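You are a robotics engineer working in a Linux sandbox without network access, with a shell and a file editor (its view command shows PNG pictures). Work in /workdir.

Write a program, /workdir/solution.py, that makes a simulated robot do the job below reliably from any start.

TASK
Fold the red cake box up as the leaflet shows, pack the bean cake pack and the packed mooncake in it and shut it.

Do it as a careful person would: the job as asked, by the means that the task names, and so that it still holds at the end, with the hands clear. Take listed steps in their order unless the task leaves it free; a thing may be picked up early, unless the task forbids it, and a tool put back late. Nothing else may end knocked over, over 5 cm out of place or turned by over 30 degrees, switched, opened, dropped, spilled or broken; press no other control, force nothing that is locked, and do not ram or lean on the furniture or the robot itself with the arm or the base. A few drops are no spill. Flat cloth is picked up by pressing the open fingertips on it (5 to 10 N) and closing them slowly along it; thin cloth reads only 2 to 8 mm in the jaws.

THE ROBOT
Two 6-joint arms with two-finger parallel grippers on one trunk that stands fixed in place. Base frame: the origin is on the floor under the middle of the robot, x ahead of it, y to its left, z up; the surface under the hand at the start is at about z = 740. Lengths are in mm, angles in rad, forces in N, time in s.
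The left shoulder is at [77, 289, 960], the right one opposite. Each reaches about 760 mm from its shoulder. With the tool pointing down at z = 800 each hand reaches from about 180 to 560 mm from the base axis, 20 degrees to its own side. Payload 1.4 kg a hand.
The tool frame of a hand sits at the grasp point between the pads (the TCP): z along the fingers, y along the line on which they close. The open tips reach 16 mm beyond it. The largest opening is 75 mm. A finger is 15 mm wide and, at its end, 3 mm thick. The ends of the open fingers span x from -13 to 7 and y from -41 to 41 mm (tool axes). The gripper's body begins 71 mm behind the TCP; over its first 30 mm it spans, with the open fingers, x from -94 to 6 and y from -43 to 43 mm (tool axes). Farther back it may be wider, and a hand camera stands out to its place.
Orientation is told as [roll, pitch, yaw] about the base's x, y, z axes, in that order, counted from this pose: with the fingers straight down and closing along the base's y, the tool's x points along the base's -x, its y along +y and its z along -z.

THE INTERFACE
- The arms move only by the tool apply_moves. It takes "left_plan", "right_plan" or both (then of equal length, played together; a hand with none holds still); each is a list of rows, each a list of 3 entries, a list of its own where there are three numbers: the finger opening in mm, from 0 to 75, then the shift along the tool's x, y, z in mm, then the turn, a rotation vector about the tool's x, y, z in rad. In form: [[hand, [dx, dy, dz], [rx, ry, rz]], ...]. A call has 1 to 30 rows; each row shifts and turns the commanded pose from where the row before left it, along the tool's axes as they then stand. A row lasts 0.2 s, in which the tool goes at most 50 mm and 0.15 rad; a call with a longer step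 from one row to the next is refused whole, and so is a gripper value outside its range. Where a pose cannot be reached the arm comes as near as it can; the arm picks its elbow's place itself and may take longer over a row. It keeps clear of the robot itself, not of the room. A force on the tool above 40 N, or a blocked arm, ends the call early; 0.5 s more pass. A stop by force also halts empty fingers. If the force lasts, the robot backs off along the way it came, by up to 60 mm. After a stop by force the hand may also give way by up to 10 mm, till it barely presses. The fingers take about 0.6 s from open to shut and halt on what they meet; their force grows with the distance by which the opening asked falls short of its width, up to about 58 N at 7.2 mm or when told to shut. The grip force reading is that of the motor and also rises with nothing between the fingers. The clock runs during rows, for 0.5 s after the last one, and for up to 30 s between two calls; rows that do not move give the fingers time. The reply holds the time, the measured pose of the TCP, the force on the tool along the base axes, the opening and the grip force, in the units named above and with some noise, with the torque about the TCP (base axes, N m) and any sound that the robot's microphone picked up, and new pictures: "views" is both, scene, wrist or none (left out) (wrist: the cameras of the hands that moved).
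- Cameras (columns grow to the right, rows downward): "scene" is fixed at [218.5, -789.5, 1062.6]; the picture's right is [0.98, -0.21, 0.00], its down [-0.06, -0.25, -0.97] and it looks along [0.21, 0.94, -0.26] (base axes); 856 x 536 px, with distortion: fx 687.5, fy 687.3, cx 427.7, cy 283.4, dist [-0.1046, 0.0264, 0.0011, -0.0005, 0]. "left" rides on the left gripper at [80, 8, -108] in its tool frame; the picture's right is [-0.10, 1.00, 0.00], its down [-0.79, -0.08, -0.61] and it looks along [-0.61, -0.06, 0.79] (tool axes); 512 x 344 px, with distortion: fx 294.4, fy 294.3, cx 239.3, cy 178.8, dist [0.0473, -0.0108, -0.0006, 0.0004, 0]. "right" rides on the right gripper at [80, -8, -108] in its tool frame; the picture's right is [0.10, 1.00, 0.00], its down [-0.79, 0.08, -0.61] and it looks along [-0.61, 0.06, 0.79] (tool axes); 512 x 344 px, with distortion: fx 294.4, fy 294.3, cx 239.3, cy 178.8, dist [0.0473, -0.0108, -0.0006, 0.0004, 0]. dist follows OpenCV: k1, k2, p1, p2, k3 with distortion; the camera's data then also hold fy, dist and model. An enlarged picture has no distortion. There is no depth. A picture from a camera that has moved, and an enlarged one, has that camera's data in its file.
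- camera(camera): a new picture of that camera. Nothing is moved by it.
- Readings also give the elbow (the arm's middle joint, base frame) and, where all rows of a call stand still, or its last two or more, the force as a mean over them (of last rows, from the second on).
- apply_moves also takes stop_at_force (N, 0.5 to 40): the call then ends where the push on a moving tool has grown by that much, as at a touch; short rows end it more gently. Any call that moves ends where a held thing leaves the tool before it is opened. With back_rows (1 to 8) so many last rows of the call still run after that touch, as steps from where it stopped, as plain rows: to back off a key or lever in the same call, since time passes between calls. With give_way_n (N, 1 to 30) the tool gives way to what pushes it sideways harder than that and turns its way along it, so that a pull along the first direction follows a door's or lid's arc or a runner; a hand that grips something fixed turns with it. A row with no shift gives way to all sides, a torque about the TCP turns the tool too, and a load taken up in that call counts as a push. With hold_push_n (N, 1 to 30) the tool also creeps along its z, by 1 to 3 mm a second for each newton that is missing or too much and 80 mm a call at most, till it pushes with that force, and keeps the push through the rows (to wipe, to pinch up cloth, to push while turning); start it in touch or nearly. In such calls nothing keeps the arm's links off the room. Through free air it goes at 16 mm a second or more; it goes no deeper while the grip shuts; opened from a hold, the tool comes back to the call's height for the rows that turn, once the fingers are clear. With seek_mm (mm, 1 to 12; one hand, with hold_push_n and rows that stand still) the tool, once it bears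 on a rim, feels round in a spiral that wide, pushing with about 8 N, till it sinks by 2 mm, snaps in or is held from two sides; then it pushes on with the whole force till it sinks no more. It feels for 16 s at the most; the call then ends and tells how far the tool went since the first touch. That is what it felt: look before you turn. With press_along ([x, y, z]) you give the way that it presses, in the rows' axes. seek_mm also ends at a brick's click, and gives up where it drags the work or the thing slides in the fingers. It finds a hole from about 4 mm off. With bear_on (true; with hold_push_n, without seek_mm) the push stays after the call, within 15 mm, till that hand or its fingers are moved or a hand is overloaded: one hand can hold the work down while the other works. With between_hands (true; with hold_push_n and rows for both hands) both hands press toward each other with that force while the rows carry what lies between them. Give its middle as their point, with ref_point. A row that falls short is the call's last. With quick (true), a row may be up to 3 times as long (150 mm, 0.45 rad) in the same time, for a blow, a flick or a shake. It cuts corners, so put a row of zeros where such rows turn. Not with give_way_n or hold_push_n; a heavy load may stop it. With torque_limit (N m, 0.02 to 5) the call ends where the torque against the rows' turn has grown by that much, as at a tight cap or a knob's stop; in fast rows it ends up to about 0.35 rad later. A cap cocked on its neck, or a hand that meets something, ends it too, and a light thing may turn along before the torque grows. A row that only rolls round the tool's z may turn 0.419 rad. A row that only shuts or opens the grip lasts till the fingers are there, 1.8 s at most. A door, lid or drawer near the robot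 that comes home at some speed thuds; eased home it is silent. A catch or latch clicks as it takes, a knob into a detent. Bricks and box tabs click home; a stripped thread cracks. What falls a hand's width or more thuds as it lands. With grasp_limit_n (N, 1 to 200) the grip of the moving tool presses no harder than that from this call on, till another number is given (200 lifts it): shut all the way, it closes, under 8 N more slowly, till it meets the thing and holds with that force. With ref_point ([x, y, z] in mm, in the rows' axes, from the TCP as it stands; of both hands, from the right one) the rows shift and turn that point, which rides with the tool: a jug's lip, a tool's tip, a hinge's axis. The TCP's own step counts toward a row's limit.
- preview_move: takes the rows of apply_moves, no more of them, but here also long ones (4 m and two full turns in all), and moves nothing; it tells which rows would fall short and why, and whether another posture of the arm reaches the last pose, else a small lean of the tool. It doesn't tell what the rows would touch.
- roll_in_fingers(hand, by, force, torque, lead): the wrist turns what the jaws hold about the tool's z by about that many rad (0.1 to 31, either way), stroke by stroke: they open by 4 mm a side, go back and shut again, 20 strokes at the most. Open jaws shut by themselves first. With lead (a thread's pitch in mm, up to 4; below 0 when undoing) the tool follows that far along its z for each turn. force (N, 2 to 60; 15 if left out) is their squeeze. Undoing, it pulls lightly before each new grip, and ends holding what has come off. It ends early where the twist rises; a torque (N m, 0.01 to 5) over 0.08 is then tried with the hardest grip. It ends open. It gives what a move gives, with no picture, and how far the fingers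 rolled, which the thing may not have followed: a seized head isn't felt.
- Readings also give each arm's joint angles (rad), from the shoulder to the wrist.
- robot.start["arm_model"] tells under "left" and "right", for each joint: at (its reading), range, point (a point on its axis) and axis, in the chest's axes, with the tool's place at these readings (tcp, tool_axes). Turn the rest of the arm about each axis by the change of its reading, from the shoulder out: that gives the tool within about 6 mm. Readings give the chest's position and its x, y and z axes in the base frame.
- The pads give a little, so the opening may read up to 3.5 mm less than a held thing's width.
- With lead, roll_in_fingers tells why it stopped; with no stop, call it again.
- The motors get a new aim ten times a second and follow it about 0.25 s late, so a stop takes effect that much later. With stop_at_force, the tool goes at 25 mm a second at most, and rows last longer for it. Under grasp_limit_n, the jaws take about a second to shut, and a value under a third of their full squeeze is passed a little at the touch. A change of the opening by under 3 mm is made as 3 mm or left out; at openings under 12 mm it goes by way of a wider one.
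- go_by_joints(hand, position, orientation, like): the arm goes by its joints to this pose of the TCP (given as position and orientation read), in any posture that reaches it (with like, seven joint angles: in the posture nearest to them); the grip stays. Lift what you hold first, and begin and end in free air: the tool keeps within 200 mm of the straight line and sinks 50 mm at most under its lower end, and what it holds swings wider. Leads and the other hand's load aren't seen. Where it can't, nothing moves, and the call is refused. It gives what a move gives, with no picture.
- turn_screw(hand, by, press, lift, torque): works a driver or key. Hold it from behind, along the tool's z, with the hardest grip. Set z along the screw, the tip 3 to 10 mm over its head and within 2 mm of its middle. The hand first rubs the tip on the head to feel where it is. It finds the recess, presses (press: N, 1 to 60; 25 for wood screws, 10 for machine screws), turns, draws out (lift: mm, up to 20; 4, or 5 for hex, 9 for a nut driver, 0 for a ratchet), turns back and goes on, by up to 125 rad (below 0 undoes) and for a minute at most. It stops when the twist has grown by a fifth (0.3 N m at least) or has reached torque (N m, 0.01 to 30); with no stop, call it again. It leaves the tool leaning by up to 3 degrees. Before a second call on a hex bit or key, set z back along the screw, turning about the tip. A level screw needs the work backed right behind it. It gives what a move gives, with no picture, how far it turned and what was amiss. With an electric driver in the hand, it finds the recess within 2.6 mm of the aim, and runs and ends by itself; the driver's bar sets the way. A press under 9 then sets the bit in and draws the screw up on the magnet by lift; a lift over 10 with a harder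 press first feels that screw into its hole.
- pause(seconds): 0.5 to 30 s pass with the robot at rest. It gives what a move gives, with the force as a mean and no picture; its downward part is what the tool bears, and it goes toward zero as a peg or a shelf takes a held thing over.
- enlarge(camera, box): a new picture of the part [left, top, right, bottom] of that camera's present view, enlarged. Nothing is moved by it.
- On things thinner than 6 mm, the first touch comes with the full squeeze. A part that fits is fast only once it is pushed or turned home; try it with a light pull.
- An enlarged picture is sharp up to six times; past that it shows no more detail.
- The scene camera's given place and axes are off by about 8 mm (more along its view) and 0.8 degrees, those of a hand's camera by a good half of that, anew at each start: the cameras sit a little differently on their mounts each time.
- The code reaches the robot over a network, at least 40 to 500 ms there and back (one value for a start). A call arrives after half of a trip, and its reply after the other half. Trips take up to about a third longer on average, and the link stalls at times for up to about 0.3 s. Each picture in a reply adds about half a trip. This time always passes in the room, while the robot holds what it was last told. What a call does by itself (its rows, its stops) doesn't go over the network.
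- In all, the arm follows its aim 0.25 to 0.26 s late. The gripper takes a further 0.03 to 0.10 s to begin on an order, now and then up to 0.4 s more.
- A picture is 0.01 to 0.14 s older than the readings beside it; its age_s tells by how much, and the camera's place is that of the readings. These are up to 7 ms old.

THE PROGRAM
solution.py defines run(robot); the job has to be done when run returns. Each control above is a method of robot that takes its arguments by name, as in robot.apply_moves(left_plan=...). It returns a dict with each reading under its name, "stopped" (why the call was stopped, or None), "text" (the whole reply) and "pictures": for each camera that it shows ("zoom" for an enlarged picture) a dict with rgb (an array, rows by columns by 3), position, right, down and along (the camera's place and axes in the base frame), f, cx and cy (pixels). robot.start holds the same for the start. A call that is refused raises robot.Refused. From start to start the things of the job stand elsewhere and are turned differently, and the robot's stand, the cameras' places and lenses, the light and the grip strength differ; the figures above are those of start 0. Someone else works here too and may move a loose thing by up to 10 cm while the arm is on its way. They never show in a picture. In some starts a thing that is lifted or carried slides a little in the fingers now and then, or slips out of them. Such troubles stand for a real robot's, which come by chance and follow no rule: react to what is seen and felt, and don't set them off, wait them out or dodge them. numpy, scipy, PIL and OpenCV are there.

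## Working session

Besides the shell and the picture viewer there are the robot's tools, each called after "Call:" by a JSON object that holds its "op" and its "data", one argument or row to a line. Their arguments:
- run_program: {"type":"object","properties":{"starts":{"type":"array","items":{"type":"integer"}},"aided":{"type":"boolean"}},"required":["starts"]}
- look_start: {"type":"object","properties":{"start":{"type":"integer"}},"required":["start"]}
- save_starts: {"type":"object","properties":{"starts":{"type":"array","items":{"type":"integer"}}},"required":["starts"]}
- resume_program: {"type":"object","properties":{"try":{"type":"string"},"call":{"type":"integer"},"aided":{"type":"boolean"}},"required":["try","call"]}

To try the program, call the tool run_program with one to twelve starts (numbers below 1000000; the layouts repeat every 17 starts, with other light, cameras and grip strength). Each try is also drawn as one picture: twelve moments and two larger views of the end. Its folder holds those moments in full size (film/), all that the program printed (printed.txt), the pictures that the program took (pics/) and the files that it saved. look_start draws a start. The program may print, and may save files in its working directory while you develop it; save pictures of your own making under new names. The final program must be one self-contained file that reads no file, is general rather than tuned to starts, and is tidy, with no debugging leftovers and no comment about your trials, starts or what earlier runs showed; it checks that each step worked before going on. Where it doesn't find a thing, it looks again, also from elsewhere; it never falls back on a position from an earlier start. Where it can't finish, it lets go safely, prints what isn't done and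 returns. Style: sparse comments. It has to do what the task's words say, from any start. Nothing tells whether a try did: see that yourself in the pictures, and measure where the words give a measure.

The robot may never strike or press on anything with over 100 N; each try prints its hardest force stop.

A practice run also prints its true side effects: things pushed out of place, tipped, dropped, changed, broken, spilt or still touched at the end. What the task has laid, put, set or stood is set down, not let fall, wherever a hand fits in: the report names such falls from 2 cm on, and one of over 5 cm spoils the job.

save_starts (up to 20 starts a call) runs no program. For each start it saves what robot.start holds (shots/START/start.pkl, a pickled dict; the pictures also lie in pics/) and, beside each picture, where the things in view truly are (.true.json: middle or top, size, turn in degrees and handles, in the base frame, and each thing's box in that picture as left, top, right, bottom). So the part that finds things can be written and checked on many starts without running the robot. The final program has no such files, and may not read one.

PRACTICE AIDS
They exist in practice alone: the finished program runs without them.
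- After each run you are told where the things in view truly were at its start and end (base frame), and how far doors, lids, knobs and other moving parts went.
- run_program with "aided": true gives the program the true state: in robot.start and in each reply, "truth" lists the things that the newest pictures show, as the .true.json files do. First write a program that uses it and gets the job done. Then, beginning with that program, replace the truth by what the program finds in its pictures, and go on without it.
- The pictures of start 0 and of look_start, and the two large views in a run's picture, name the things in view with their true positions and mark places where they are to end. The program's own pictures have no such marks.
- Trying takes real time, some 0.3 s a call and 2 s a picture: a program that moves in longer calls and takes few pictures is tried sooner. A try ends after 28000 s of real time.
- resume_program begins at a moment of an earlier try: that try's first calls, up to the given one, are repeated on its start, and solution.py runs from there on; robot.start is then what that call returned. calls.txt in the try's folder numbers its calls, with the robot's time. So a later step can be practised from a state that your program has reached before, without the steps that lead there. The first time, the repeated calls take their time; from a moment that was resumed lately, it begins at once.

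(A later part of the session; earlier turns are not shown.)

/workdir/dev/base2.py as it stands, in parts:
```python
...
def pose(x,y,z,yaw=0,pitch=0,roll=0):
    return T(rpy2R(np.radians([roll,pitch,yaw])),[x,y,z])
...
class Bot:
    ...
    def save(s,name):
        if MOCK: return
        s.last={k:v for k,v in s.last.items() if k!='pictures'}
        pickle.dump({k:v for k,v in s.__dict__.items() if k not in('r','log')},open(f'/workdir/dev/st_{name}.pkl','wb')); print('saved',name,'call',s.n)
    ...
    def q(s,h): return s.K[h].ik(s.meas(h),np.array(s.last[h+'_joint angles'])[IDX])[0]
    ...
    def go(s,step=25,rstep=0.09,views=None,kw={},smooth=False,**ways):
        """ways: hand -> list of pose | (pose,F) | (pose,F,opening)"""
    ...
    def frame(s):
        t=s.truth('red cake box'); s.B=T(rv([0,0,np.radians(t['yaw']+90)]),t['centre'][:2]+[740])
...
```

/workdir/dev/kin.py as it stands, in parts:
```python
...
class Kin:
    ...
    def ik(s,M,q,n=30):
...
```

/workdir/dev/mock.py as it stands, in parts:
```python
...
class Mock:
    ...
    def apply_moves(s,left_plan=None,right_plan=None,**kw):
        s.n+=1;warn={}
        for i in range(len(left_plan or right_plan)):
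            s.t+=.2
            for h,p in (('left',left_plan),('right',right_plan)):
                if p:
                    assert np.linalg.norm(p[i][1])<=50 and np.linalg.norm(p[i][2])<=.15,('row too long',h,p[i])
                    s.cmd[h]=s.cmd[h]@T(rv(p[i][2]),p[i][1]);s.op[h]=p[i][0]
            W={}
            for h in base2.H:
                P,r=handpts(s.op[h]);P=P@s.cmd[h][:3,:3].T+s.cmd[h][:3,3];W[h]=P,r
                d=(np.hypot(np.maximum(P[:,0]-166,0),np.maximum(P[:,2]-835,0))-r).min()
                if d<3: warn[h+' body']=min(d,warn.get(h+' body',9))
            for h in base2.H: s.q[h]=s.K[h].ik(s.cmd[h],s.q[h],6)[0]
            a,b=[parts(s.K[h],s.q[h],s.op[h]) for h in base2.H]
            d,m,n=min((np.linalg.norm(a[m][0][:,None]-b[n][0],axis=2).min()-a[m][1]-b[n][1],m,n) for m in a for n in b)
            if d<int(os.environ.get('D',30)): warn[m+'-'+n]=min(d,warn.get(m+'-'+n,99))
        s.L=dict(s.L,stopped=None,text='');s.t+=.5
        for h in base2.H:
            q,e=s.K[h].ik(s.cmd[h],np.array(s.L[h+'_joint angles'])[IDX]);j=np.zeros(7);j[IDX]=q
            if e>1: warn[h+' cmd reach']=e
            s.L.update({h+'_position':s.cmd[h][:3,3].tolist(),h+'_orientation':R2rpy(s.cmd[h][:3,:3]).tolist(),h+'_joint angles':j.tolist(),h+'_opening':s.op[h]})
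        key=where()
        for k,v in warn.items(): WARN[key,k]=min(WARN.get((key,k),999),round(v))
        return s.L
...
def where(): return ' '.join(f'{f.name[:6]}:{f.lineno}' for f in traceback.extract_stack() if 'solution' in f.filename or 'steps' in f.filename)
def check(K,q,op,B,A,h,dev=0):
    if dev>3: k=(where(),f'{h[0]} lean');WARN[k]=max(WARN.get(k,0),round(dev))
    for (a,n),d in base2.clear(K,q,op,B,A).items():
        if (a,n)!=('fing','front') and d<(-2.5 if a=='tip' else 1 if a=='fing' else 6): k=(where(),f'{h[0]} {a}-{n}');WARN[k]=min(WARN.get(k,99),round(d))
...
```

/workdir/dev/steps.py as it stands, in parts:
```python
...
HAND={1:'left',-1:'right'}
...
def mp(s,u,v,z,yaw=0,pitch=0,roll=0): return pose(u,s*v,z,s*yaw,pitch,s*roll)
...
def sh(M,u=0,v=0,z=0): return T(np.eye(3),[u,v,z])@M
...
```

View /tmp/a.png

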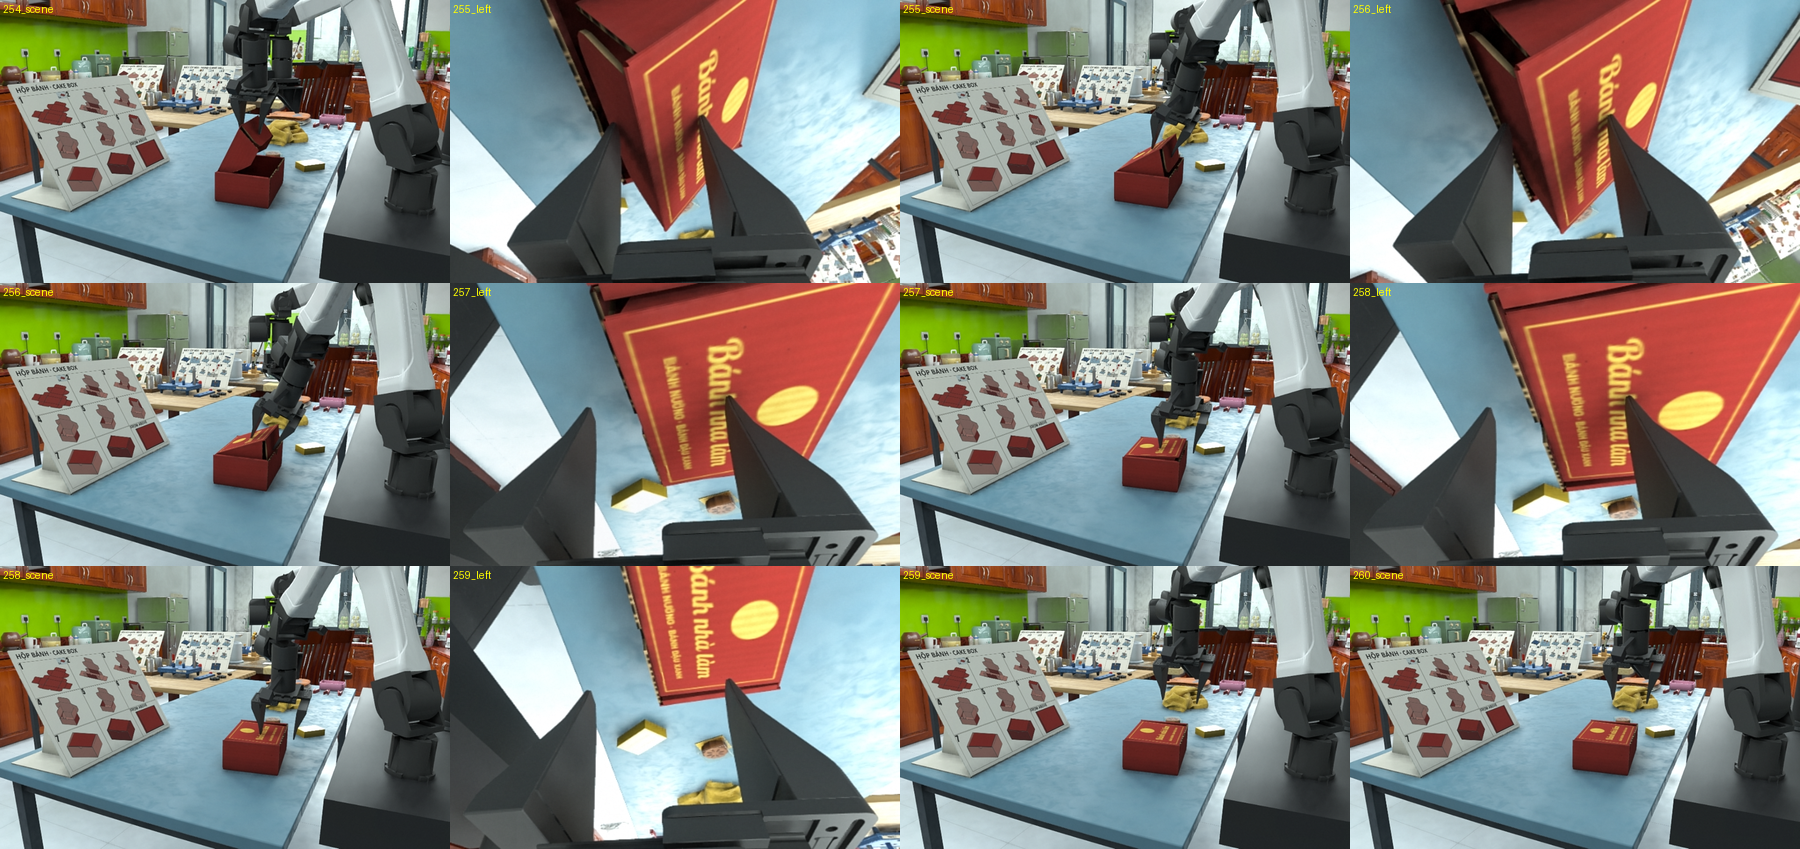

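```bash
cd /workdir; cat dev/cam0.py; cat dev/fit_outline.py | head -60; ls shots/1 shots/1/pics; python3 - <<'E'
import pickle,json,glob
s=pickle.load(open('shots/1/start.pkl','rb'))
print(s.keys()); p=s['pictures']['left']; print({k:v for k,v in p.items() if k!='rgb'})
print(s['arm_model']['left'])
j=json.load(open(glob.glob('shots/1/pics/*scene.true.json')[0])); print(str(j)[:900])
from PIL import Image
W=Image.new('RGB',(5*400,4*250))
for i in range(17):
    s=pickle.load(open(f'shots/{i}/start.pkl','rb'));W.paste(Image.fromarray(s['pictures']['scene']['rgb']).resize((400,250),Image.LANCZOS),(i%5*400,i//5*250))
W.save('/tmp/a.png')
E
```

```text
import numpy as np, cv2
from kin import *
class Cam:
    def __init__(s,p):
        s.rgb=p['rgb']; R=np.array([p['right'],p['down'],p['along']]).T
        s.T=T(Rot.from_matrix(R).as_matrix(),p['position'])
        s.f=p['f'];s.fy=p.get('fy',p['f']);s.cx=p['cx'];s.cy=p['cy'];s.d=np.array(p.get('dist',np.zeros(5)),float)
    def proj(s,P,Tc=None):
        Tc=s.T if Tc is None else Tc
        Q=(np.asarray(P,float)-Tc[:3,3])@Tc[:3,:3]
        z=np.maximum(Q[...,2],1e-3);x=Q[...,0]/z;y=Q[...,1]/z;r=np.minimum(x*x+y*y,2.0);k1,k2,p1,p2,k3=s.d
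        g=1+k1*r+k2*r*r+k3*r**3
        return np.stack([s.f*(x*g+2*p1*x*y+p2*(r+2*x*x))+s.cx,s.fy*(y*g+p1*(r+2*y*y)+2*p2*x*y)+s.cy],-1)
def rect(c,B,Tc=None,sc=2.5,z=3,ur=(-150,330),vr=(-250,250)):
    u=np.arange(ur[1],ur[0],-1/sc);v=np.arange(vr[1],vr[0],-1/sc)
    U,V=np.meshgrid(u,v,indexing='ij');P=np.stack([U,V,U*0+z],-1)@B[:3,:3].T+B[:3,3]
    m=c.proj(P,Tc).astype(np.float32)
    return cv2.remap(c.rgb,m[...,0],m[...,1],cv2.INTER_CUBIC)
import sys; sys.path.insert(0,'/workdir/dev')
import pickle
from cam0 import *
from PIL import Image
from scipy.optimize import least_squares
np.set_printoptions(precision=2,suppress=True,linewidth=200)
st,log,Z=pickle.load(open('runs/004_start0/log.pkl','rb'))
B=T(rv([0,0,np.radians(1.1)]),[356.3,133.6,740])
segs=[((-129,15),(-129,80)),((-128,88),(-128,112)),((-126,121),(-116,137)),((-110,140),(-72,140)),((-58,168),(-56.5,224)),((58,168),(56.5,224)),((-16,228),(16,228)),((-54,228),(-46,228)),((46,228),(54,228)),((110,140),(72,140)),((126,121),(116,137)),((188,133),(219,133)),((224,128),(241,85)),((254,72),(292,72)),((309.5,0),(309.5,52))]
P=[];N=[]
for a,b in segs:
    a=np.array(a,float);b=np.array(b,float);L=np.linalg.norm(b-a);t=(b-a)/L
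    for s in np.linspace(0,1,max(2,int(L/3))):
        for m in (1,-1):
            P.append(np.r_[(a+s*(b-a))*[1,m],3]);N.append([t[1],-t[0]*m,0])
P=np.array(P)@B[:3,:3].T+B[:3,3];N=np.array(N)@B[:3,:3].T
def fit(cams):
    Tc=cams[0].T.copy()
    for rad in (22,12,6,3,3):
        obs=[]
        for c in cams:
            f=c.rgb.astype(np.float32);red=(f[...,0]-f[...,1])/(f.sum(2)+30);dark=(f.max(2)<85).astype(np.float32)
            s=np.linspace(-rad,rad,61);uv=c.proj(P[:,None]+s[None,:,None]*N[:,None],Tc).astype(np.float32)
            pr=cv2.remap(cv2.GaussianBlur(red,(0,0),1),uv[...,0],uv[...,1],cv2.INTER_LINEAR,borderValue=np.nan)
            dk=cv2.remap(dark,uv[...,0],uv[...,1],cv2.INTER_LINEAR).max(1)
            ok=np.isfinite(pr).all(1)&(dk<.5)&(np.abs(pr[:,0]-pr[:,-1])>0.2)
            w=np.abs(np.diff(pr,axis=1))**3;k=(w*(s[1:]+s[:-1])/2).sum(1)/w.sum(1)
            obs.append((c,ok,c.proj(P[ok]+k[ok,None]*N[ok],Tc)))
        def res(x):
            M=Tc@T(rv(x[3:]/300),x[:3]);o=[]
            for c,ok,uv in obs:
                a=c.proj(P[ok],M);t=c.proj(P[ok]+np.cross(N[ok],[0,0,1]),M)-a;t/=np.linalg.norm(t,axis=1)[:,None]
                d=uv-a;o.append((d[:,0]*t[:,1]-d[:,1]*t[:,0])*294/c.f)
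            return np.r_[np.concatenate(o),x*0.05]
        r=least_squares(res,np.zeros(6),loss='soft_l1',f_scale=.5);Tc=Tc@T(rv(r.x[3:]/300),r.x[:3])
    print(len(r.fun),np.std(r.fun),Tc[:3,3]-cams[0].T[:3,3],np.degrees(logR(Tc[:3,:3]@cams[0].T[:3,:3].T)))
    return Tc
ims=[]
for i in (1,2,3,4,5):
    cams=[Cam(z) for j,c,z in Z if j==i and c=='left']
    Tc=fit(cams)
    for c in cams:
        im=rect(c,B,Tc,sc=3.5,ur=(-140,320),vr=(-240,240)).astype(np.float32)
        im[im.max(2)<100]=np.nan; ims.append(im.astype(np.float16))
im=np.nan_to_num(np.nanmean(np.array(ims),0)).astype(np.uint8)
Image.fromarray(im).save('/tmp/rect.png')
im=im[:,:900].copy()
for u in range(-140,320,10):
    y=int((320-u)*3.5)
    for v in range(0,240,10): cv2.circle(im,(int((240-v)*3.5),y),2 if u%50==0 and v%50==0 else 1,(255,255,255) if u%50==0 or v%50==0 else (0,0,0),-1)
    if u%50==0: cv2.putText(im,str(u),(850,y+4),0,.5,(255,255,255))
for v in range(0,240,50): cv2.putText(im,str(v),(int((240-v)*3.5)-10,20),0,.5,(255,255,255))
Image.fromarray(im).save('/tmp/a.png')
shots/1:
pics
start.pkl

shots/1/pics:
000_left.json
000_left.png
000_left.true.json
000_right.json
000_right.png
000_right.true.json
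000_scene.json
000_scene.png
000_scene.true.json
dict_keys(['stopped', 'text', 'time', 'left_position', 'left_orientation', 'left_force', 'left_wrist_torque', 'left_opening', 'left_finger_force', 'left_joint angles', 'left_elbow', 'right_position', 'right_orientation', 'right_force', 'right_wrist_torque', 'right_opening', 'right_finger_force', 'right_joint angles', 'right_elbow', 'chest position', 'chest axes', 'pictures', 'arm_model'])
{'position': array([ 273.4,  183.3, 1059.5]), 'right': array([ 0.1011,  0.9948, -0.0047]), 'down': array([ 0.7842, -0.0768,  0.6157]), 'along': array([ 0.6122, -0.0659, -0.7879]), 'f': 294.4, 'cx': 239.3, 'cy': 178.8, 'fy': 294.3, 'dist': array([ 0.0473, -0.0108, -0.0006,  0.0004,  0.    ]), 'model': 'radial', 'age_s': 0.045}
{'at': [0.35622, 0.34016, 0.0, 1.53432, 1.2617, 1.56643, 0.35168], 'range': [[-2.58309, 3.01942], [-1.53589, 2.05949], [0.0, 0.0], [0.03491, 3.05433], [-1.53589, 1.53589], [0.03491, 3.10669], [-2.05949, 2.05949]], 'point': [[60.0, 300.0, -40.9], [78.7, 293.0, 0.0], [78.7, 293.0, 0.0], [161.3, 262.3, 248.9], [397.2, 174.5, 232.9], [434.6, 160.6, 159.1], [397.7, 174.2, 123.6]], 'axis': [[0.0, 0.0, -1.0], [0.3487, 0.9373, 0.0], [0.0, 0.0, 0.0], [0.3487, 0.9373, 0.0], [0.3487, 0.9373, 0.0], [0.9372, -0.3487, 0.0056], [-0.0037, 0.006, 1.0]], 'slides': [False, False, False, False, False, False, False], 'tcp': [354.2, 173.6, -7.5], 'tool_axes': [[-1.0, 0.0045, -0.0037], [0.0045, 1.0, -0.006], [0.0037, -0.006, -1.0]]}
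{'time_s': 0.0, 'things': [{'name': 'red cake box', 'centre': [379.0, 122.0, 741.0], 'size': [176.0, 123.0, 3.0], 'yaw': -80.0, 'tilt': 0, 'foot_top_z': [740.0, 743.0], 'box': [396, 350, 526, 419]}, {'name': 'bean cake pack', 'centre': [292.0, -196.0, 750.0], 'size': [75.0, 48.0, 20.0], 'yaw': 46.0, 'tilt': 0, 'foot_top_z': [740.0, 760.0], 'box': [561, 301, 619, 326]}, {'name': 'red cake box inside', 'top': [383.0, 123.0, 743.0], 'size': [132.0, 96.0], 'yaw': -80.0}, {'name': 'packed mooncake', 'centre': [425.0, -250.0, 751.0], 'size': [55.0, 55.0, 22.0], 'yaw': -151.0, 'tilt': 0, 'foot_top_z': [740.0, 762.0], 'box': [501, 284, 538, 305]}, {'name': 'red cake box left outer wall', 'centre': [359.0, 243.0, 741.0], 'moves': 'turns', 'axis': [0.99, 0.17, 0.0], 'pivot': [365.0, 209.0, 741.0], 'now': 0.0, 'shut_open': [90.0, 0.0], 'box': [376, 404, 508, 449]}, {'name': 'red cake box front wall
```

View /tmp/a.png

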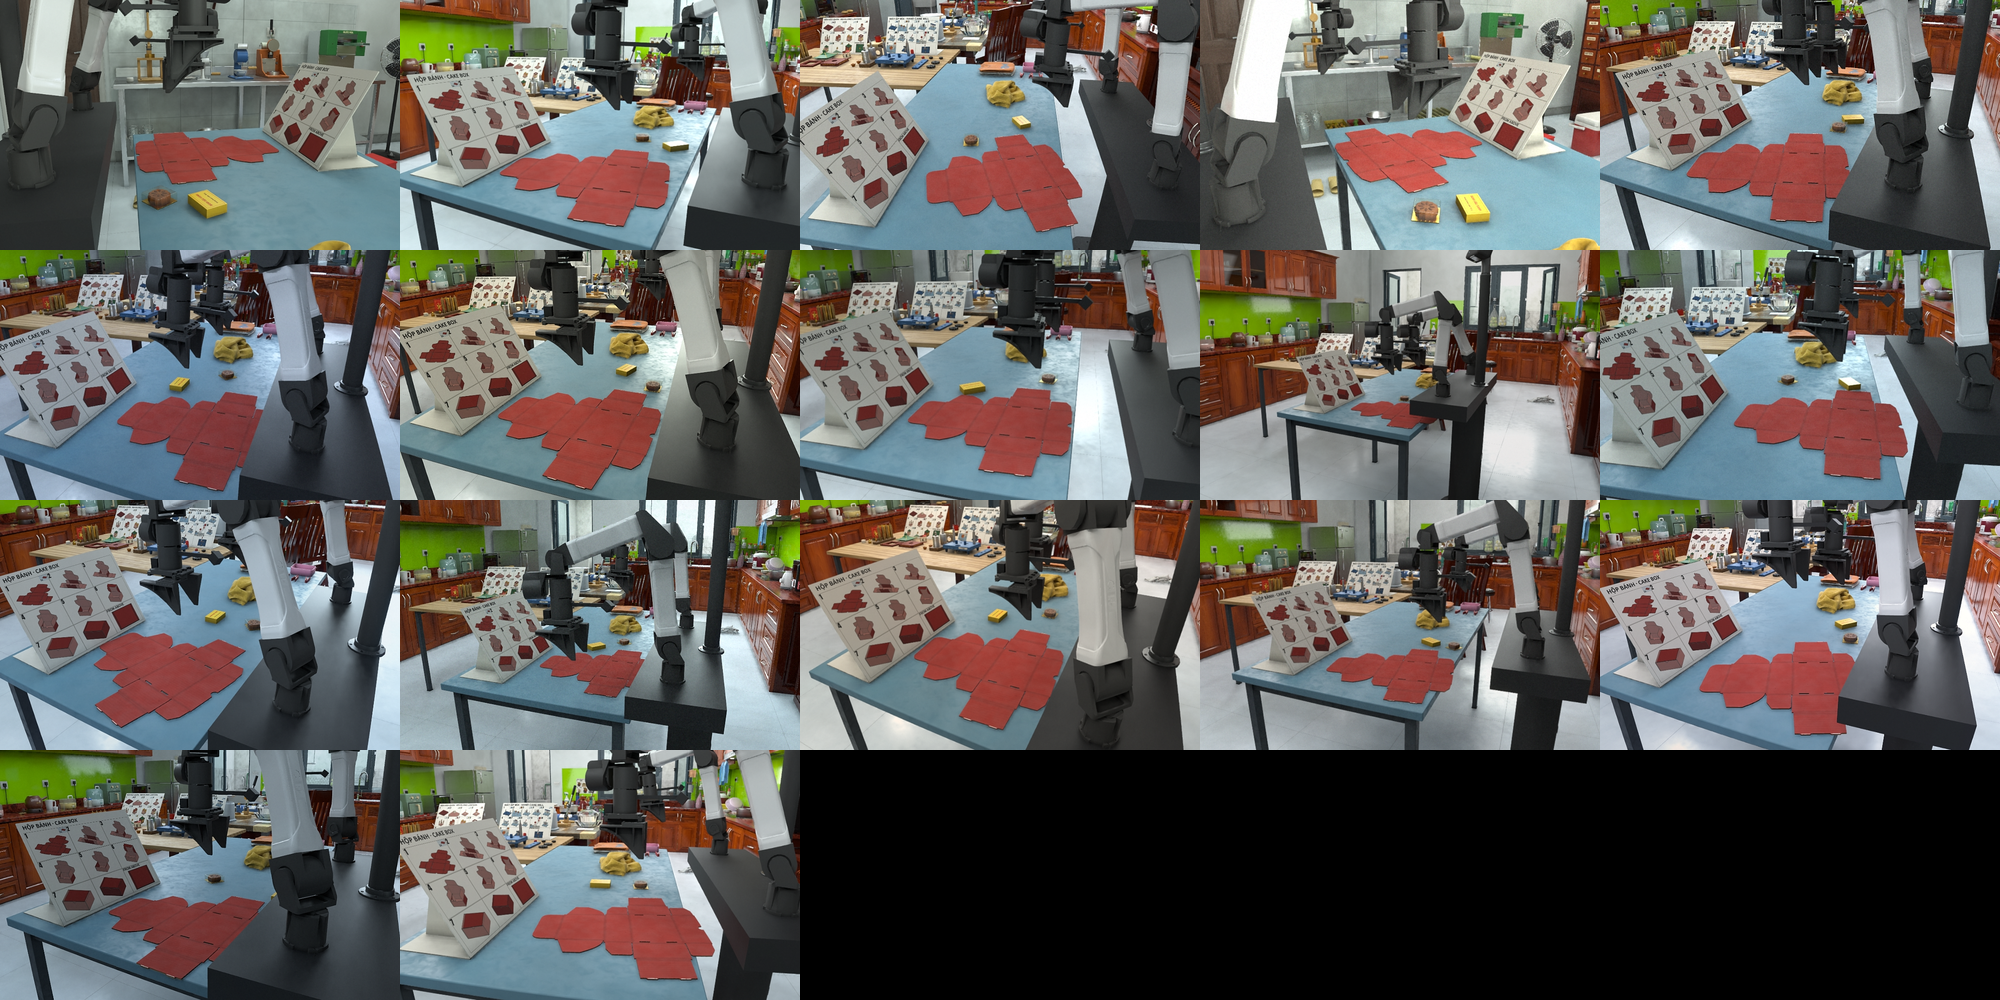

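```bash
cd /workdir; cat > solution.py <<'E'
import sys; sys.path.insert(0,'/workdir/dev')
from steps import *
import pickle
def run(robot):
    b=Bot(robot);b.frame();D=[]
    def rec(h,tag):
        r=b.last
        if not base2.MOCK: D.append(dict(h=h,tag=tag,pic=r['pictures'][h],q=b.q(h),qc=b.K[h].ik(b.cmd[h],b.q(h))[0],F=b.F[h],r={k:v for k,v in r.items() if k.startswith(h)}))
    def view(s,yaw,pitch,roll,u=50,v=0,d=300):
        M=mp(s,0,0,0,yaw,pitch,roll);R=M[:3,:3];a=R@[-.61,-.06*s,.79];c=np.array([u,s*v,0])-d*a
        M[:3,3]=c-R@[81,8*s,-124];return M
    b.go(left=pose(0,230,220,0,-5,-10),right=pose(0,-300,220,0,-5,10))
    for s in (1,-1):
        h=HAND[s]
        for i,o in enumerate([(0,0,0),(0,15,0),(0,-15,0,90),(0,0,-25),(0,0,-45,50,0,330),(30,0,-40,60,0,330),(35,-15,-50,80,-40,360),(0,0,-25),(0,0,0),(-45,0,0),(-45,15,0),(-90,0,0,0),(-90,-20,0,0,-20),(-90,15,0,0),(-90,0,20,0),(-90,0,40,30),(-90,0,0,0),(-90,0,-20,-20),(-45,0,0),(0,0,20),(30,10,0),(0,0,0),(0,20,0,50,0,400),(0,10,0,50,0,220)]):
            M=view(s,*o)
            try: b.go(**{h:[(M,None,75 if i%2 else 0),M]},views='wrist');rec(h,i)
            except Short as e: print(h,i,e);b.qd[h]=b.q(h)
        for M in (mp(s,-20,40,0,0,0,0),mp(s,0,100,0,-75,-25,0)):
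            b.go(**{h:[(sh(M,z=60),None,0),sh(M,z=25)]},views='wrist');rec(h,'above')
            for F in ([0,0,-3],[0,0,-14],[4,0,-14],[-4,0,-14],[0,4,-14],[0,-4,-14]):
                b.go(**{h:[(M,F),(M,F)]},views='wrist');rec(h,F)
            b.go(**{h:[M,sh(M,z=25)]},views='wrist');rec(h,'above');b.go(**{h:sh(M,z=100)})
        b.go(**{h:mp(s,0,260,220,0,-5,-10)})
    if not base2.MOCK: pickle.dump((robot.start,D),open('cal.pkl','wb'))
E
python3 dev/mock.py 1; cat /tmp/mock/out.txt;python3 dev/mock.py 0; cat /tmp/mock/out.txt
```

```text
!! run:17 | l lean 12, left body -6, r lean 29, right body -15
!! run:22 | l tip-table -3, r tip-table -3
!! run:23 | l tip-table -3, r tip-table -3
calls 87 time 165
!! run:17 | l lean 13, r lean 25, right body -11
!! run:22 | l tip-table -3, r tip-table -3
!! run:23 | l tip-table -3, r tip-table -3
calls 87 time 164
```

```bash
cd /workdir; python3 - <<'E'
s=open('solution.py').read()
s=s.replace("            M=view(s,*o)\n","            M=view(s,*o);M[0,3]=max(M[0,3],-10 if o[0]>-60 and o[1]<0 else -80)\n            if base2.MOCK: print(h,i,M[:3,3],file=sys.stderr,end=' ') if 0 else 0\n")
s=s.replace("(-90,0,20,0),(-90,0,40,30)","(-90,0,20,0),(-90,0,35,70)").replace("(0,-15,0,90)","(0,-12,0,120)")
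open('solution.py','w').write(s)
m=open('dev/mock.py').read()
m=m.replace("key=where()","key=where()+(f' #{s.n}' if os.environ.get('N') else '')").replace("k=(where(),f'{h[0]} lean')","k=(where()+(f' #{m.n+1}' if os.environ.get('N') else ''),f'{h[0]} lean')")
open('dev/mock.py','w').write(m)
E
N=1 python3 dev/mock.py 1; N=1 python3 dev/mock.py 0
```

```text
!! run:18 #24 | l lean 12
!! run:23 | l tip-table -3, r tip-table -3
!! run:24 | l tip-table -3, r tip-table -3
!! run:18 #46 | r lean 20
!! run:18 #55 | r lean 24
!! run:18 #58 | r lean 13
!! run:18 #62 | r lean 17
!! run:18 #64 | r lean 22
!! run:18 #65 | r lean 11
!! run:18 #67 | r lean 29
!! run:18 #68 | r lean 17
calls 87 time 164
!! run:18 #24 | l lean 13
!! run:23 | l tip-table -3, r tip-table -3
!! run:24 | l tip-table -3, r tip-table -3
!! run:18 #46 | r lean 15
!! run:18 #55 | r lean 21
!! run:18 #58 | r lean 14
!! run:18 #62 | r lean 11
!! run:18 #64 | r lean 25
!! run:18 #65 | r lean 9
!! run:18 #67 | r lean 24
!! run:18 #68 | r lean 13
calls 87 time 163
```

Call:
{"op": "run_program", "data": {
  "starts": [1,0]
}}

```text
start 1: the program crashed; ended at 0 s after 0 calls; force stops 0; side effects: none; picture: runs/079_start1/film.png
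truly, at the start (base frame, mm): red cake box middle [379.0, 122.0, 741.0], turned -80.0 degrees; bean cake pack middle [292.0, -196.0, 750.0], turned 46.0 degrees; red cake box inside top [383.0, 123.0, 743.0], turned -80.0 degrees; packed mooncake middle [425.0, -250.0, 751.0], turned -151.0 degrees; red cake box left outer wall middle [359.0, 243.0, 741.0], turned to 0.0 degrees (shut 90.0, open 0.0); red cake box front wall middle [286.0, 106.0, 741.0], turned to 0.0 degrees (shut 90.0, open 0.0); red cake box left front ear middle [268.0, 217.0, 741.0], turned to -0.0 degrees (shut 90.0, open 0.0); red cake box left wall top middle [353.0, 280.0, 741.0], turned to 0.0 degrees (shut 90.0, open 0.0); red cake box back wall middle [474.0, 138.0, 741.0], turned to -0.0 degrees (shut 90.0, open 0.0); red cake box left back ear middle [453.0, 249.0, 741.0], turned to 0.0 degrees (shut 90.0, open 0.0); red cake box left inner wall middle [347.0, 316.0, 741.0], turned to 0.0 degrees (shut 90.0, open 0.0); red cake box right outer wall middle [400.0, 1.0, 741.0], turned to 0.0 degrees (shut 90.0, open 0.0); red cake box right front ear middle [305.0, -5.0, 741.0], turned to -0.0 degrees (shut 90.0, open 0.0); red cake box right back ear middle [491.0, 27.0, 741.0], turned to 0.0 degrees (shut 90.0, open 0.0); red cake box right wall top middle [406.0, -36.0, 741.0], turned to 0.0 degrees (shut 90.0, open 0.0); red cake box left lid wing middle [550.0, 255.0, 741.0], turned to 0.0 degrees (shut 90.0, open 0.0)
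truly, at the end (base frame, mm): red cake box middle [379.0, 122.0, 741.0], turned -80.0 degrees; bean cake pack middle [292.0, -196.0, 750.0], turned 46.0 degrees; red cake box inside top [383.0, 123.0, 743.0], turned -80.0 degrees; packed mooncake middle [425.0, -250.0, 751.0], turned -151.0 degrees; red cake box left outer wall middle [359.0, 243.0, 741.0], turned to 0.0 degrees (shut 90.0, open 0.0); red cake box front wall middle [286.0, 106.0, 741.0], turned to 0.0 degrees (shut 90.0, open 0.0); red cake box left front ear middle [268.0, 217.0, 741.0], turned to -0.0 degrees (shut 90.0, open 0.0); red cake box left wall top middle [353.0, 280.0, 741.0], turned to 0.0 degrees (shut 90.0, open 0.0); red cake box back wall middle [474.0, 138.0, 741.0], turned to -0.0 degrees (shut 90.0, open 0.0); red cake box left back ear middle [453.0, 249.0, 741.0], turned to 0.0 degrees (shut 90.0, open 0.0); red cake box left inner wall middle [347.0, 316.0, 741.0], turned to 0.0 degrees (shut 90.0, open 0.0); red cake box right outer wall middle [400.0, 1.0, 741.0], turned to 0.0 degrees (shut 90.0, open 0.0); red cake box right front ear middle [305.0, -5.0, 741.0], turned to -0.0 degrees (shut 90.0, open 0.0); red cake box right back ear middle [491.0, 27.0, 741.0], turned to 0.0 degrees (shut 90.0, open 0.0); red cake box right wall top middle [406.0, -36.0, 741.0], turned to 0.0 degrees (shut 90.0, open 0.0); red cake box left lid wing middle [550.0, 255.0, 741.0], turned to 0.0 degrees (shut 90.0, open 0.0)
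truly, parts that move: red cake box left outer wall turns from 90 (shut) to 0 (open) degrees: 0 at the start, 0 to 0 on the way, 0 at the end; red cake box front wall turns from 90 (shut) to 0 (open) degrees: 0 at the start, 0 to 0 on the way, 0 at the end; red cake box left front ear turns from 90 (shut) to 0 (open) degrees: -0 at the start, -0 to -0 on the way, -0 at the end; red cake box left wall top turns from 90 (shut) to 0 (open) degrees: 0 at the start, 0 to 0 on the way, 0 at the end; red cake box back wall turns from 90 (shut) to 0 (open) degrees: -0 at the start, -0 to -0 on the way, -0 at the end; red cake box left back ear turns from 90 (shut) to 0 (open) degrees: 0 at the start, 0 to 0 on the way, 0 at the end; red cake box left inner wall turns from 90 (shut) to 0 (open) degrees: 0 at the start, 0 to 0 on the way, 0 at the end; red cake box right outer wall turns from 90 (shut) to 0 (open) degrees: 0 at the start, 0 to 0 on the way, 0 at the end
Traceback (most recent call last):
  File "solution.py", line 5, in run
    b=Bot(robot);b.frame();D=[]
                 ~~~~~~~^^
  File "/workdir/dev/base2.py", line 112, in frame
    t=s.truth('red cake box'); s.B=T(rv([0,0,np.radians(t['yaw']+90)]),t['centre'][:2]+[740])
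                                                        ~^^^^^^^
TypeError: 'NoneType' object is not subscriptable

start 0: the program crashed; ended at 0 s after 0 calls; force stops 0; side effects: none; picture: runs/079_start0/film.png
truly, at the start (base frame, mm): red cake box middle [356.0, 134.0, 741.0], turned -89.0 degrees; bean cake pack middle [359.0, -225.0, 750.0], turned 109.0 degrees; red cake box inside top [360.0, 134.0, 743.0], turned -89.0 degrees; packed mooncake middle [267.0, -178.0, 751.0], turned 124.0 degrees; red cake box front wall middle [261.0, 132.0, 741.0], turned to 0.0 degrees (shut 90.0, open 0.0); red cake box right outer wall middle [359.0, 11.0, 741.0], turned to 0.0 degrees (shut 90.0, open 0.0); red cake box right front ear middle [264.0, 19.0, 741.0], turned to -0.0 degrees (shut 90.0, open 0.0); red cake box right wall top middle [360.0, -26.0, 741.0], turned to 0.0 degrees (shut 90.0, open 0.0); red cake box back wall middle [452.0, 136.0, 741.0], turned to -0.0 degrees (shut 90.0, open 0.0); red cake box left front ear middle [260.0, 244.0, 741.0], turned to -0.0 degrees (shut 90.0, open 0.0); red cake box right back ear middle [453.0, 23.0, 741.0], turned to 0.0 degrees (shut 90.0, open 0.0); red cake box left outer wall middle [354.0, 256.0, 741.0], turned to 0.0 degrees (shut 90.0, open 0.0); red cake box right inner wall middle [360.0, -63.0, 741.0], turned to 0.0 degrees (shut 90.0, open 0.0); red cake box left wall top middle [353.0, 294.0, 741.0], turned to 0.0 degrees (shut 90.0, open 0.0); red cake box left back ear middle [448.0, 248.0, 741.0], turned to 0.0 degrees (shut 90.0, open 0.0); red cake box lid middle [546.0, 138.0, 741.0], turned to -0.0 degrees (shut 90.0, open 0.0)
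truly, at the end (base frame, mm): red cake box middle [356.0, 134.0, 741.0], turned -89.0 degrees; bean cake pack middle [359.0, -225.0, 750.0], turned 109.0 degrees; red cake box inside top [360.0, 134.0, 743.0], turned -89.0 degrees; packed mooncake middle [267.0, -178.0, 751.0], turned 124.0 degrees; red cake box front wall middle [261.0, 132.0, 741.0], turned to 0.0 degrees (shut 90.0, open 0.0); red cake box right outer wall middle [359.0, 11.0, 741.0], turned to 0.0 degrees (shut 90.0, open 0.0); red cake box right front ear middle [264.0, 19.0, 741.0], turned to -0.0 degrees (shut 90.0, open 0.0); red cake box right wall top middle [360.0, -26.0, 741.0], turned to 0.0 degrees (shut 90.0, open 0.0); red cake box back wall middle [452.0, 136.0, 741.0], turned to -0.0 degrees (shut 90.0, open 0.0); red cake box left front ear middle [260.0, 244.0, 741.0], turned to -0.0 degrees (shut 90.0, open 0.0); red cake box right back ear middle [453.0, 23.0, 741.0], turned to 0.0 degrees (shut 90.0, open 0.0); red cake box left outer wall middle [354.0, 256.0, 741.0], turned to 0.0 degrees (shut 90.0, open 0.0); red cake box right inner wall middle [360.0, -63.0, 741.0], turned to 0.0 degrees (shut 90.0, open 0.0); red cake box left wall top middle [353.0, 294.0, 741.0], turned to 0.0 degrees (shut 90.0, open 0.0); red cake box left back ear middle [448.0, 248.0, 741.0], turned to 0.0 degrees (shut 90.0, open 0.0); red cake box lid middle [546.0, 138.0, 741.0], turned to -0.0 degrees (shut 90.0, open 0.0)
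truly, parts that move: red cake box front wall turns from 90 (shut) to 0 (open) degrees: 0 at the start, 0 to 0 on the way, 0 at the end; red cake box right outer wall turns from 90 (shut) to 0 (open) degrees: 0 at the start, 0 to 0 on the way, 0 at the end; red cake box right front ear turns from 90 (shut) to 0 (open) degrees: -0 at the start, -0 to -0 on the way, -0 at the end; red cake box right wall top turns from 90 (shut) to 0 (open) degrees: 0 at the start, 0 to 0 on the way, 0 at the end; red cake box back wall turns from 90 (shut) to 0 (open) degrees: -0 at the start, -0 to -0 on the way, -0 at the end; red cake box left front ear turns from 90 (shut) to 0 (open) degrees: -0 at the start, -0 to -0 on the way, -0 at the end; red cake box right back ear turns from 90 (shut) to 0 (open) degrees: 0 at the start, 0 to 0 on the way, 0 at the end; red cake box left outer wall turns from 90 (shut) to 0 (open) degrees: 0 at the start, 0 to 0 on the way, 0 at the end
Traceback (most recent call last):
  File "solution.py", line 5, in run
    b=Bot(robot);b.frame();D=[]
                 ~~~~~~~^^
  File "/workdir/dev/base2.py", line 112, in frame
    t=s.truth('red cake box'); s.B=T(rv([0,0,np.radians(t['yaw']+90)]),t['centre'][:2]+[740])
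                                                        ~^^^^^^^
TypeError: 'NoneType' object is not subscriptable
```

Call:
{"op": "run_program", "data": {
  "starts": [1,0],
  "aided": true
}}

```text
start 1: the program ran to its end; ended at 185 s after 87 calls; force stops 0; side effects: none; picture: runs/080_start1/film.png
truly, at the start (base frame, mm): red cake box middle [379.0, 122.0, 741.0], turned -80.0 degrees; bean cake pack middle [292.0, -196.0, 750.0], turned 46.0 degrees; red cake box inside top [383.0, 123.0, 743.0], turned -80.0 degrees; packed mooncake middle [425.0, -250.0, 751.0], turned -151.0 degrees; red cake box left outer wall middle [359.0, 243.0, 741.0], turned to 0.0 degrees (shut 90.0, open 0.0); red cake box front wall middle [286.0, 106.0, 741.0], turned to 0.0 degrees (shut 90.0, open 0.0); red cake box left front ear middle [268.0, 217.0, 741.0], turned to -0.0 degrees (shut 90.0, open 0.0); red cake box left wall top middle [353.0, 280.0, 741.0], turned to 0.0 degrees (shut 90.0, open 0.0); red cake box back wall middle [474.0, 138.0, 741.0], turned to -0.0 degrees (shut 90.0, open 0.0); red cake box left back ear middle [453.0, 249.0, 741.0], turned to 0.0 degrees (shut 90.0, open 0.0); red cake box left inner wall middle [347.0, 316.0, 741.0], turned to 0.0 degrees (shut 90.0, open 0.0); red cake box right outer wall middle [400.0, 1.0, 741.0], turned to 0.0 degrees (shut 90.0, open 0.0); red cake box right front ear middle [305.0, -5.0, 741.0], turned to -0.0 degrees (shut 90.0, open 0.0); red cake box right back ear middle [491.0, 27.0, 741.0], turned to 0.0 degrees (shut 90.0, open 0.0); red cake box right wall top middle [406.0, -36.0, 741.0], turned to 0.0 degrees (shut 90.0, open 0.0); red cake box left lid wing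 middle [550.0, 255.0, 741.0], turned to 0.0 degrees (shut 90.0, open 0.0)
truly, at the end (base frame, mm): red cake box middle [380.0, 122.0, 741.0], turned -80.0 degrees; bean cake pack middle [292.0, -196.0, 750.0], turned 46.0 degrees; red cake box inside top [384.0, 123.0, 743.0], turned -80.0 degrees; packed mooncake middle [425.0, -250.0, 751.0], turned -151.0 degrees; red cake box right inner wall middle [413.0, -72.0, 742.0], turned to -0.0 degrees (shut 90.0, open 0.0); red cake box left inner wall middle [347.0, 316.0, 742.0], turned to 0.0 degrees (shut 90.0, open 0.0); red cake box right wall top middle [407.0, -35.0, 742.0], turned to 0.1 degrees (shut 90.0, open 0.0); red cake box left wall top middle [353.0, 280.0, 742.0], turned to 0.1 degrees (shut 90.0, open 0.0); red cake box right outer wall middle [401.0, 1.0, 742.0], turned to 0.0 degrees (shut 90.0, open 0.0); red cake box left outer wall middle [359.0, 243.0, 742.0], turned to 0.0 degrees (shut 90.0, open 0.0); red cake box right front ear middle [306.0, -5.0, 742.0], turned to 0.0 degrees (shut 90.0, open 0.0); red cake box right back ear middle [492.0, 27.0, 742.0], turned to 0.0 degrees (shut 90.0, open 0.0); red cake box left front ear middle [268.0, 217.0, 742.0], turned to 0.0 degrees (shut 90.0, open 0.0); red cake box left back ear middle [454.0, 249.0, 742.0], turned to 0.0 degrees (shut 90.0, open 0.0); red cake box right lid wing middle [584.0, 53.0, 742.0], turned to 0.0 degrees (shut 90.0, open 0.0); red cake box left lid wing middle [550.0, 255.0, 742.0], turned to 0.0 degrees (shut 90.0, open 0.0)
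truly, parts that move: red cake box left outer wall turns from 90 (shut) to 0 (open) degrees: 0 at the start, 0 to 0 on the way, 0 at the end; red cake box front wall turns from 90 (shut) to 0 (open) degrees: 0 at the start, 0 to 0 on the way, 0 at the end; red cake box left front ear turns from 90 (shut) to 0 (open) degrees: -0 at the start, -0 to -0 on the way, 0 at the end; red cake box left wall top turns from 90 (shut) to 0 (open) degrees: 0 at the start, 0 to 0.1 on the way, 0.1 at the end; red cake box back wall turns from 90 (shut) to 0 (open) degrees: -0 at the start, -0 to -0 on the way, -0 at the end; red cake box left back ear turns from 90 (shut) to 0 (open) degrees: 0 at the start, 0 to 0 on the way, 0 at the end; red cake box left inner wall turns from 90 (shut) to 0 (open) degrees: 0 at the start, 0 to 0 on the way, 0 at the end; red cake box right outer wall turns from 90 (shut) to 0 (open) degrees: 0 at the start, 0 to 0 on the way, 0 at the end

start 0: the program crashed; ended at 168 s after 70 calls; force stops 1, the hardest at 40 N; side effects: none; picture: runs/080_start0/film.png
truly, at the start (base frame, mm): red cake box middle [356.0, 134.0, 741.0], turned -89.0 degrees; bean cake pack middle [359.0, -225.0, 750.0], turned 109.0 degrees; red cake box inside top [360.0, 134.0, 743.0], turned -89.0 degrees; packed mooncake middle [267.0, -178.0, 751.0], turned 124.0 degrees; red cake box front wall middle [261.0, 132.0, 741.0], turned to 0.0 degrees (shut 90.0, open 0.0); red cake box right outer wall middle [359.0, 11.0, 741.0], turned to 0.0 degrees (shut 90.0, open 0.0); red cake box right front ear middle [264.0, 19.0, 741.0], turned to -0.0 degrees (shut 90.0, open 0.0); red cake box right wall top middle [360.0, -26.0, 741.0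], turned to 0.0 degrees (shut 90.0, open 0.0); red cake box back wall middle [452.0, 136.0, 741.0], turned to -0.0 degrees (shut 90.0, open 0.0); red cake box left front ear middle [260.0, 244.0, 741.0], turned to -0.0 degrees (shut 90.0, open 0.0); red cake box right back ear middle [453.0, 23.0, 741.0], turned to 0.0 degrees (shut 90.0, open 0.0); red cake box left outer wall middle [354.0, 256.0, 741.0], turned to 0.0 degrees (shut 90.0, open 0.0); red cake box right inner wall middle [360.0, -63.0, 741.0], turned to 0.0 degrees (shut 90.0, open 0.0); red cake box left wall top middle [353.0, 294.0, 741.0], turned to 0.0 degrees (shut 90.0, open 0.0); red cake box left back ear middle [448.0, 248.0, 741.0], turned to 0.0 degrees (shut 90.0, open 0.0); red cake box lid middle [546.0, 138.0, 741.0], turned to -0.0 degrees (shut 90.0, open 0.0)
truly, at the end (base frame, mm): red cake box middle [356.0, 134.0, 742.0], turned -89.0 degrees; bean cake pack middle [359.0, -225.0, 750.0], turned 109.0 degrees; red cake box inside top [360.0, 135.0, 743.0], turned -89.0 degrees; packed mooncake middle [267.0, -178.0, 751.0], turned 124.0 degrees; red cake box right outer wall middle [359.0, 12.0, 742.0], turned to -0.0 degrees (shut 90.0, open 0.0); red cake box front wall middle [261.0, 133.0, 742.0], turned to 0.0 degrees (shut 90.0, open 0.0); red cake box right front ear middle [264.0, 20.0, 742.0], turned to 0.0 degrees (shut 90.0, open 0.0); red cake box right wall top middle [359.0, -25.0, 742.0], turned to 0.0 degrees (shut 90.0, open 0.0); red cake box back wall middle [452.0, 136.0, 742.0], turned to -0.0 degrees (shut 90.0, open 0.0); red cake box right back ear middle [453.0, 24.0, 742.0], turned to 0.0 degrees (shut 90.0, open 0.0); red cake box right inner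 wall middle [360.0, -62.0, 742.0], turned to 0.0 degrees (shut 90.0, open 0.0); red cake box left outer wall middle [354.0, 257.0, 742.0], turned to 0.0 degrees (shut 90.0, open 0.0); red cake box left front ear middle [260.0, 245.0, 742.0], turned to 0.0 degrees (shut 90.0, open 0.0); red cake box left back ear middle [449.0, 249.0, 742.0], turned to 0.0 degrees (shut 90.0, open 0.0); red cake box left wall top middle [353.0, 294.0, 742.0], turned to 0.1 degrees (shut 90.0, open 0.0); red cake box lid middle [546.0, 138.0, 742.0], turned to 0.0 degrees (shut 90.0, open 0.0)
truly, parts that move: red cake box front wall turns from 90 (shut) to 0 (open) degrees: 0 at the start, 0 to 0 on the way, 0 at the end; red cake box right outer wall turns from 90 (shut) to 0 (open) degrees: 0 at the start, 0 to 0 on the way, -0 at the end; red cake box right front ear turns from 90 (shut) to 0 (open) degrees: -0 at the start, -0 to -0 on the way, 0 at the end; red cake box right wall top turns from 90 (shut) to 0 (open) degrees: 0 at the start, 0 to 0 on the way, 0 at the end; red cake box back wall turns from 90 (shut) to 0 (open) degrees: -0 at the start, -0 to -0 on the way, -0 at the end; red cake box left front ear turns from 90 (shut) to 0 (open) degrees: -0 at the start, -0 to -0 on the way, 0 at the end; red cake box right back ear turns from 90 (shut) to 0 (open) degrees: 0 at the start, 0 to 0 on the way, 0 at the end; red cake box left outer wall turns from 90 (shut) to 0 (open) degrees: 0 at the start, 0 to 0 on the way, 0 at the end
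Traceback (most recent call last):
  File "solution.py", line 23, in run
    b.go(**{h:[(M,F),(M,F)]},views='wrist');rec(h,F)
    ~~~~^^^^^^^^^^^^^^^^^^^^^^^^^^^^^^^^^^^
  File "/workdir/dev/base2.py", line 107, in go
    return s.run(paths,views,**kw)
           ~~~~~^^^^^^^^^^^^^^^^^^
  File "/workdir/dev/base2.py", line 82, in run
    if bad: raise Short(bad)
            ^^^^^^^^^^^^^^^^
base2.Short: ['stopped in row 3 (right hand): the force on the tool passed its limit at 40 N (the readings are from after the stop); the commanded pose is now the measured one']
```

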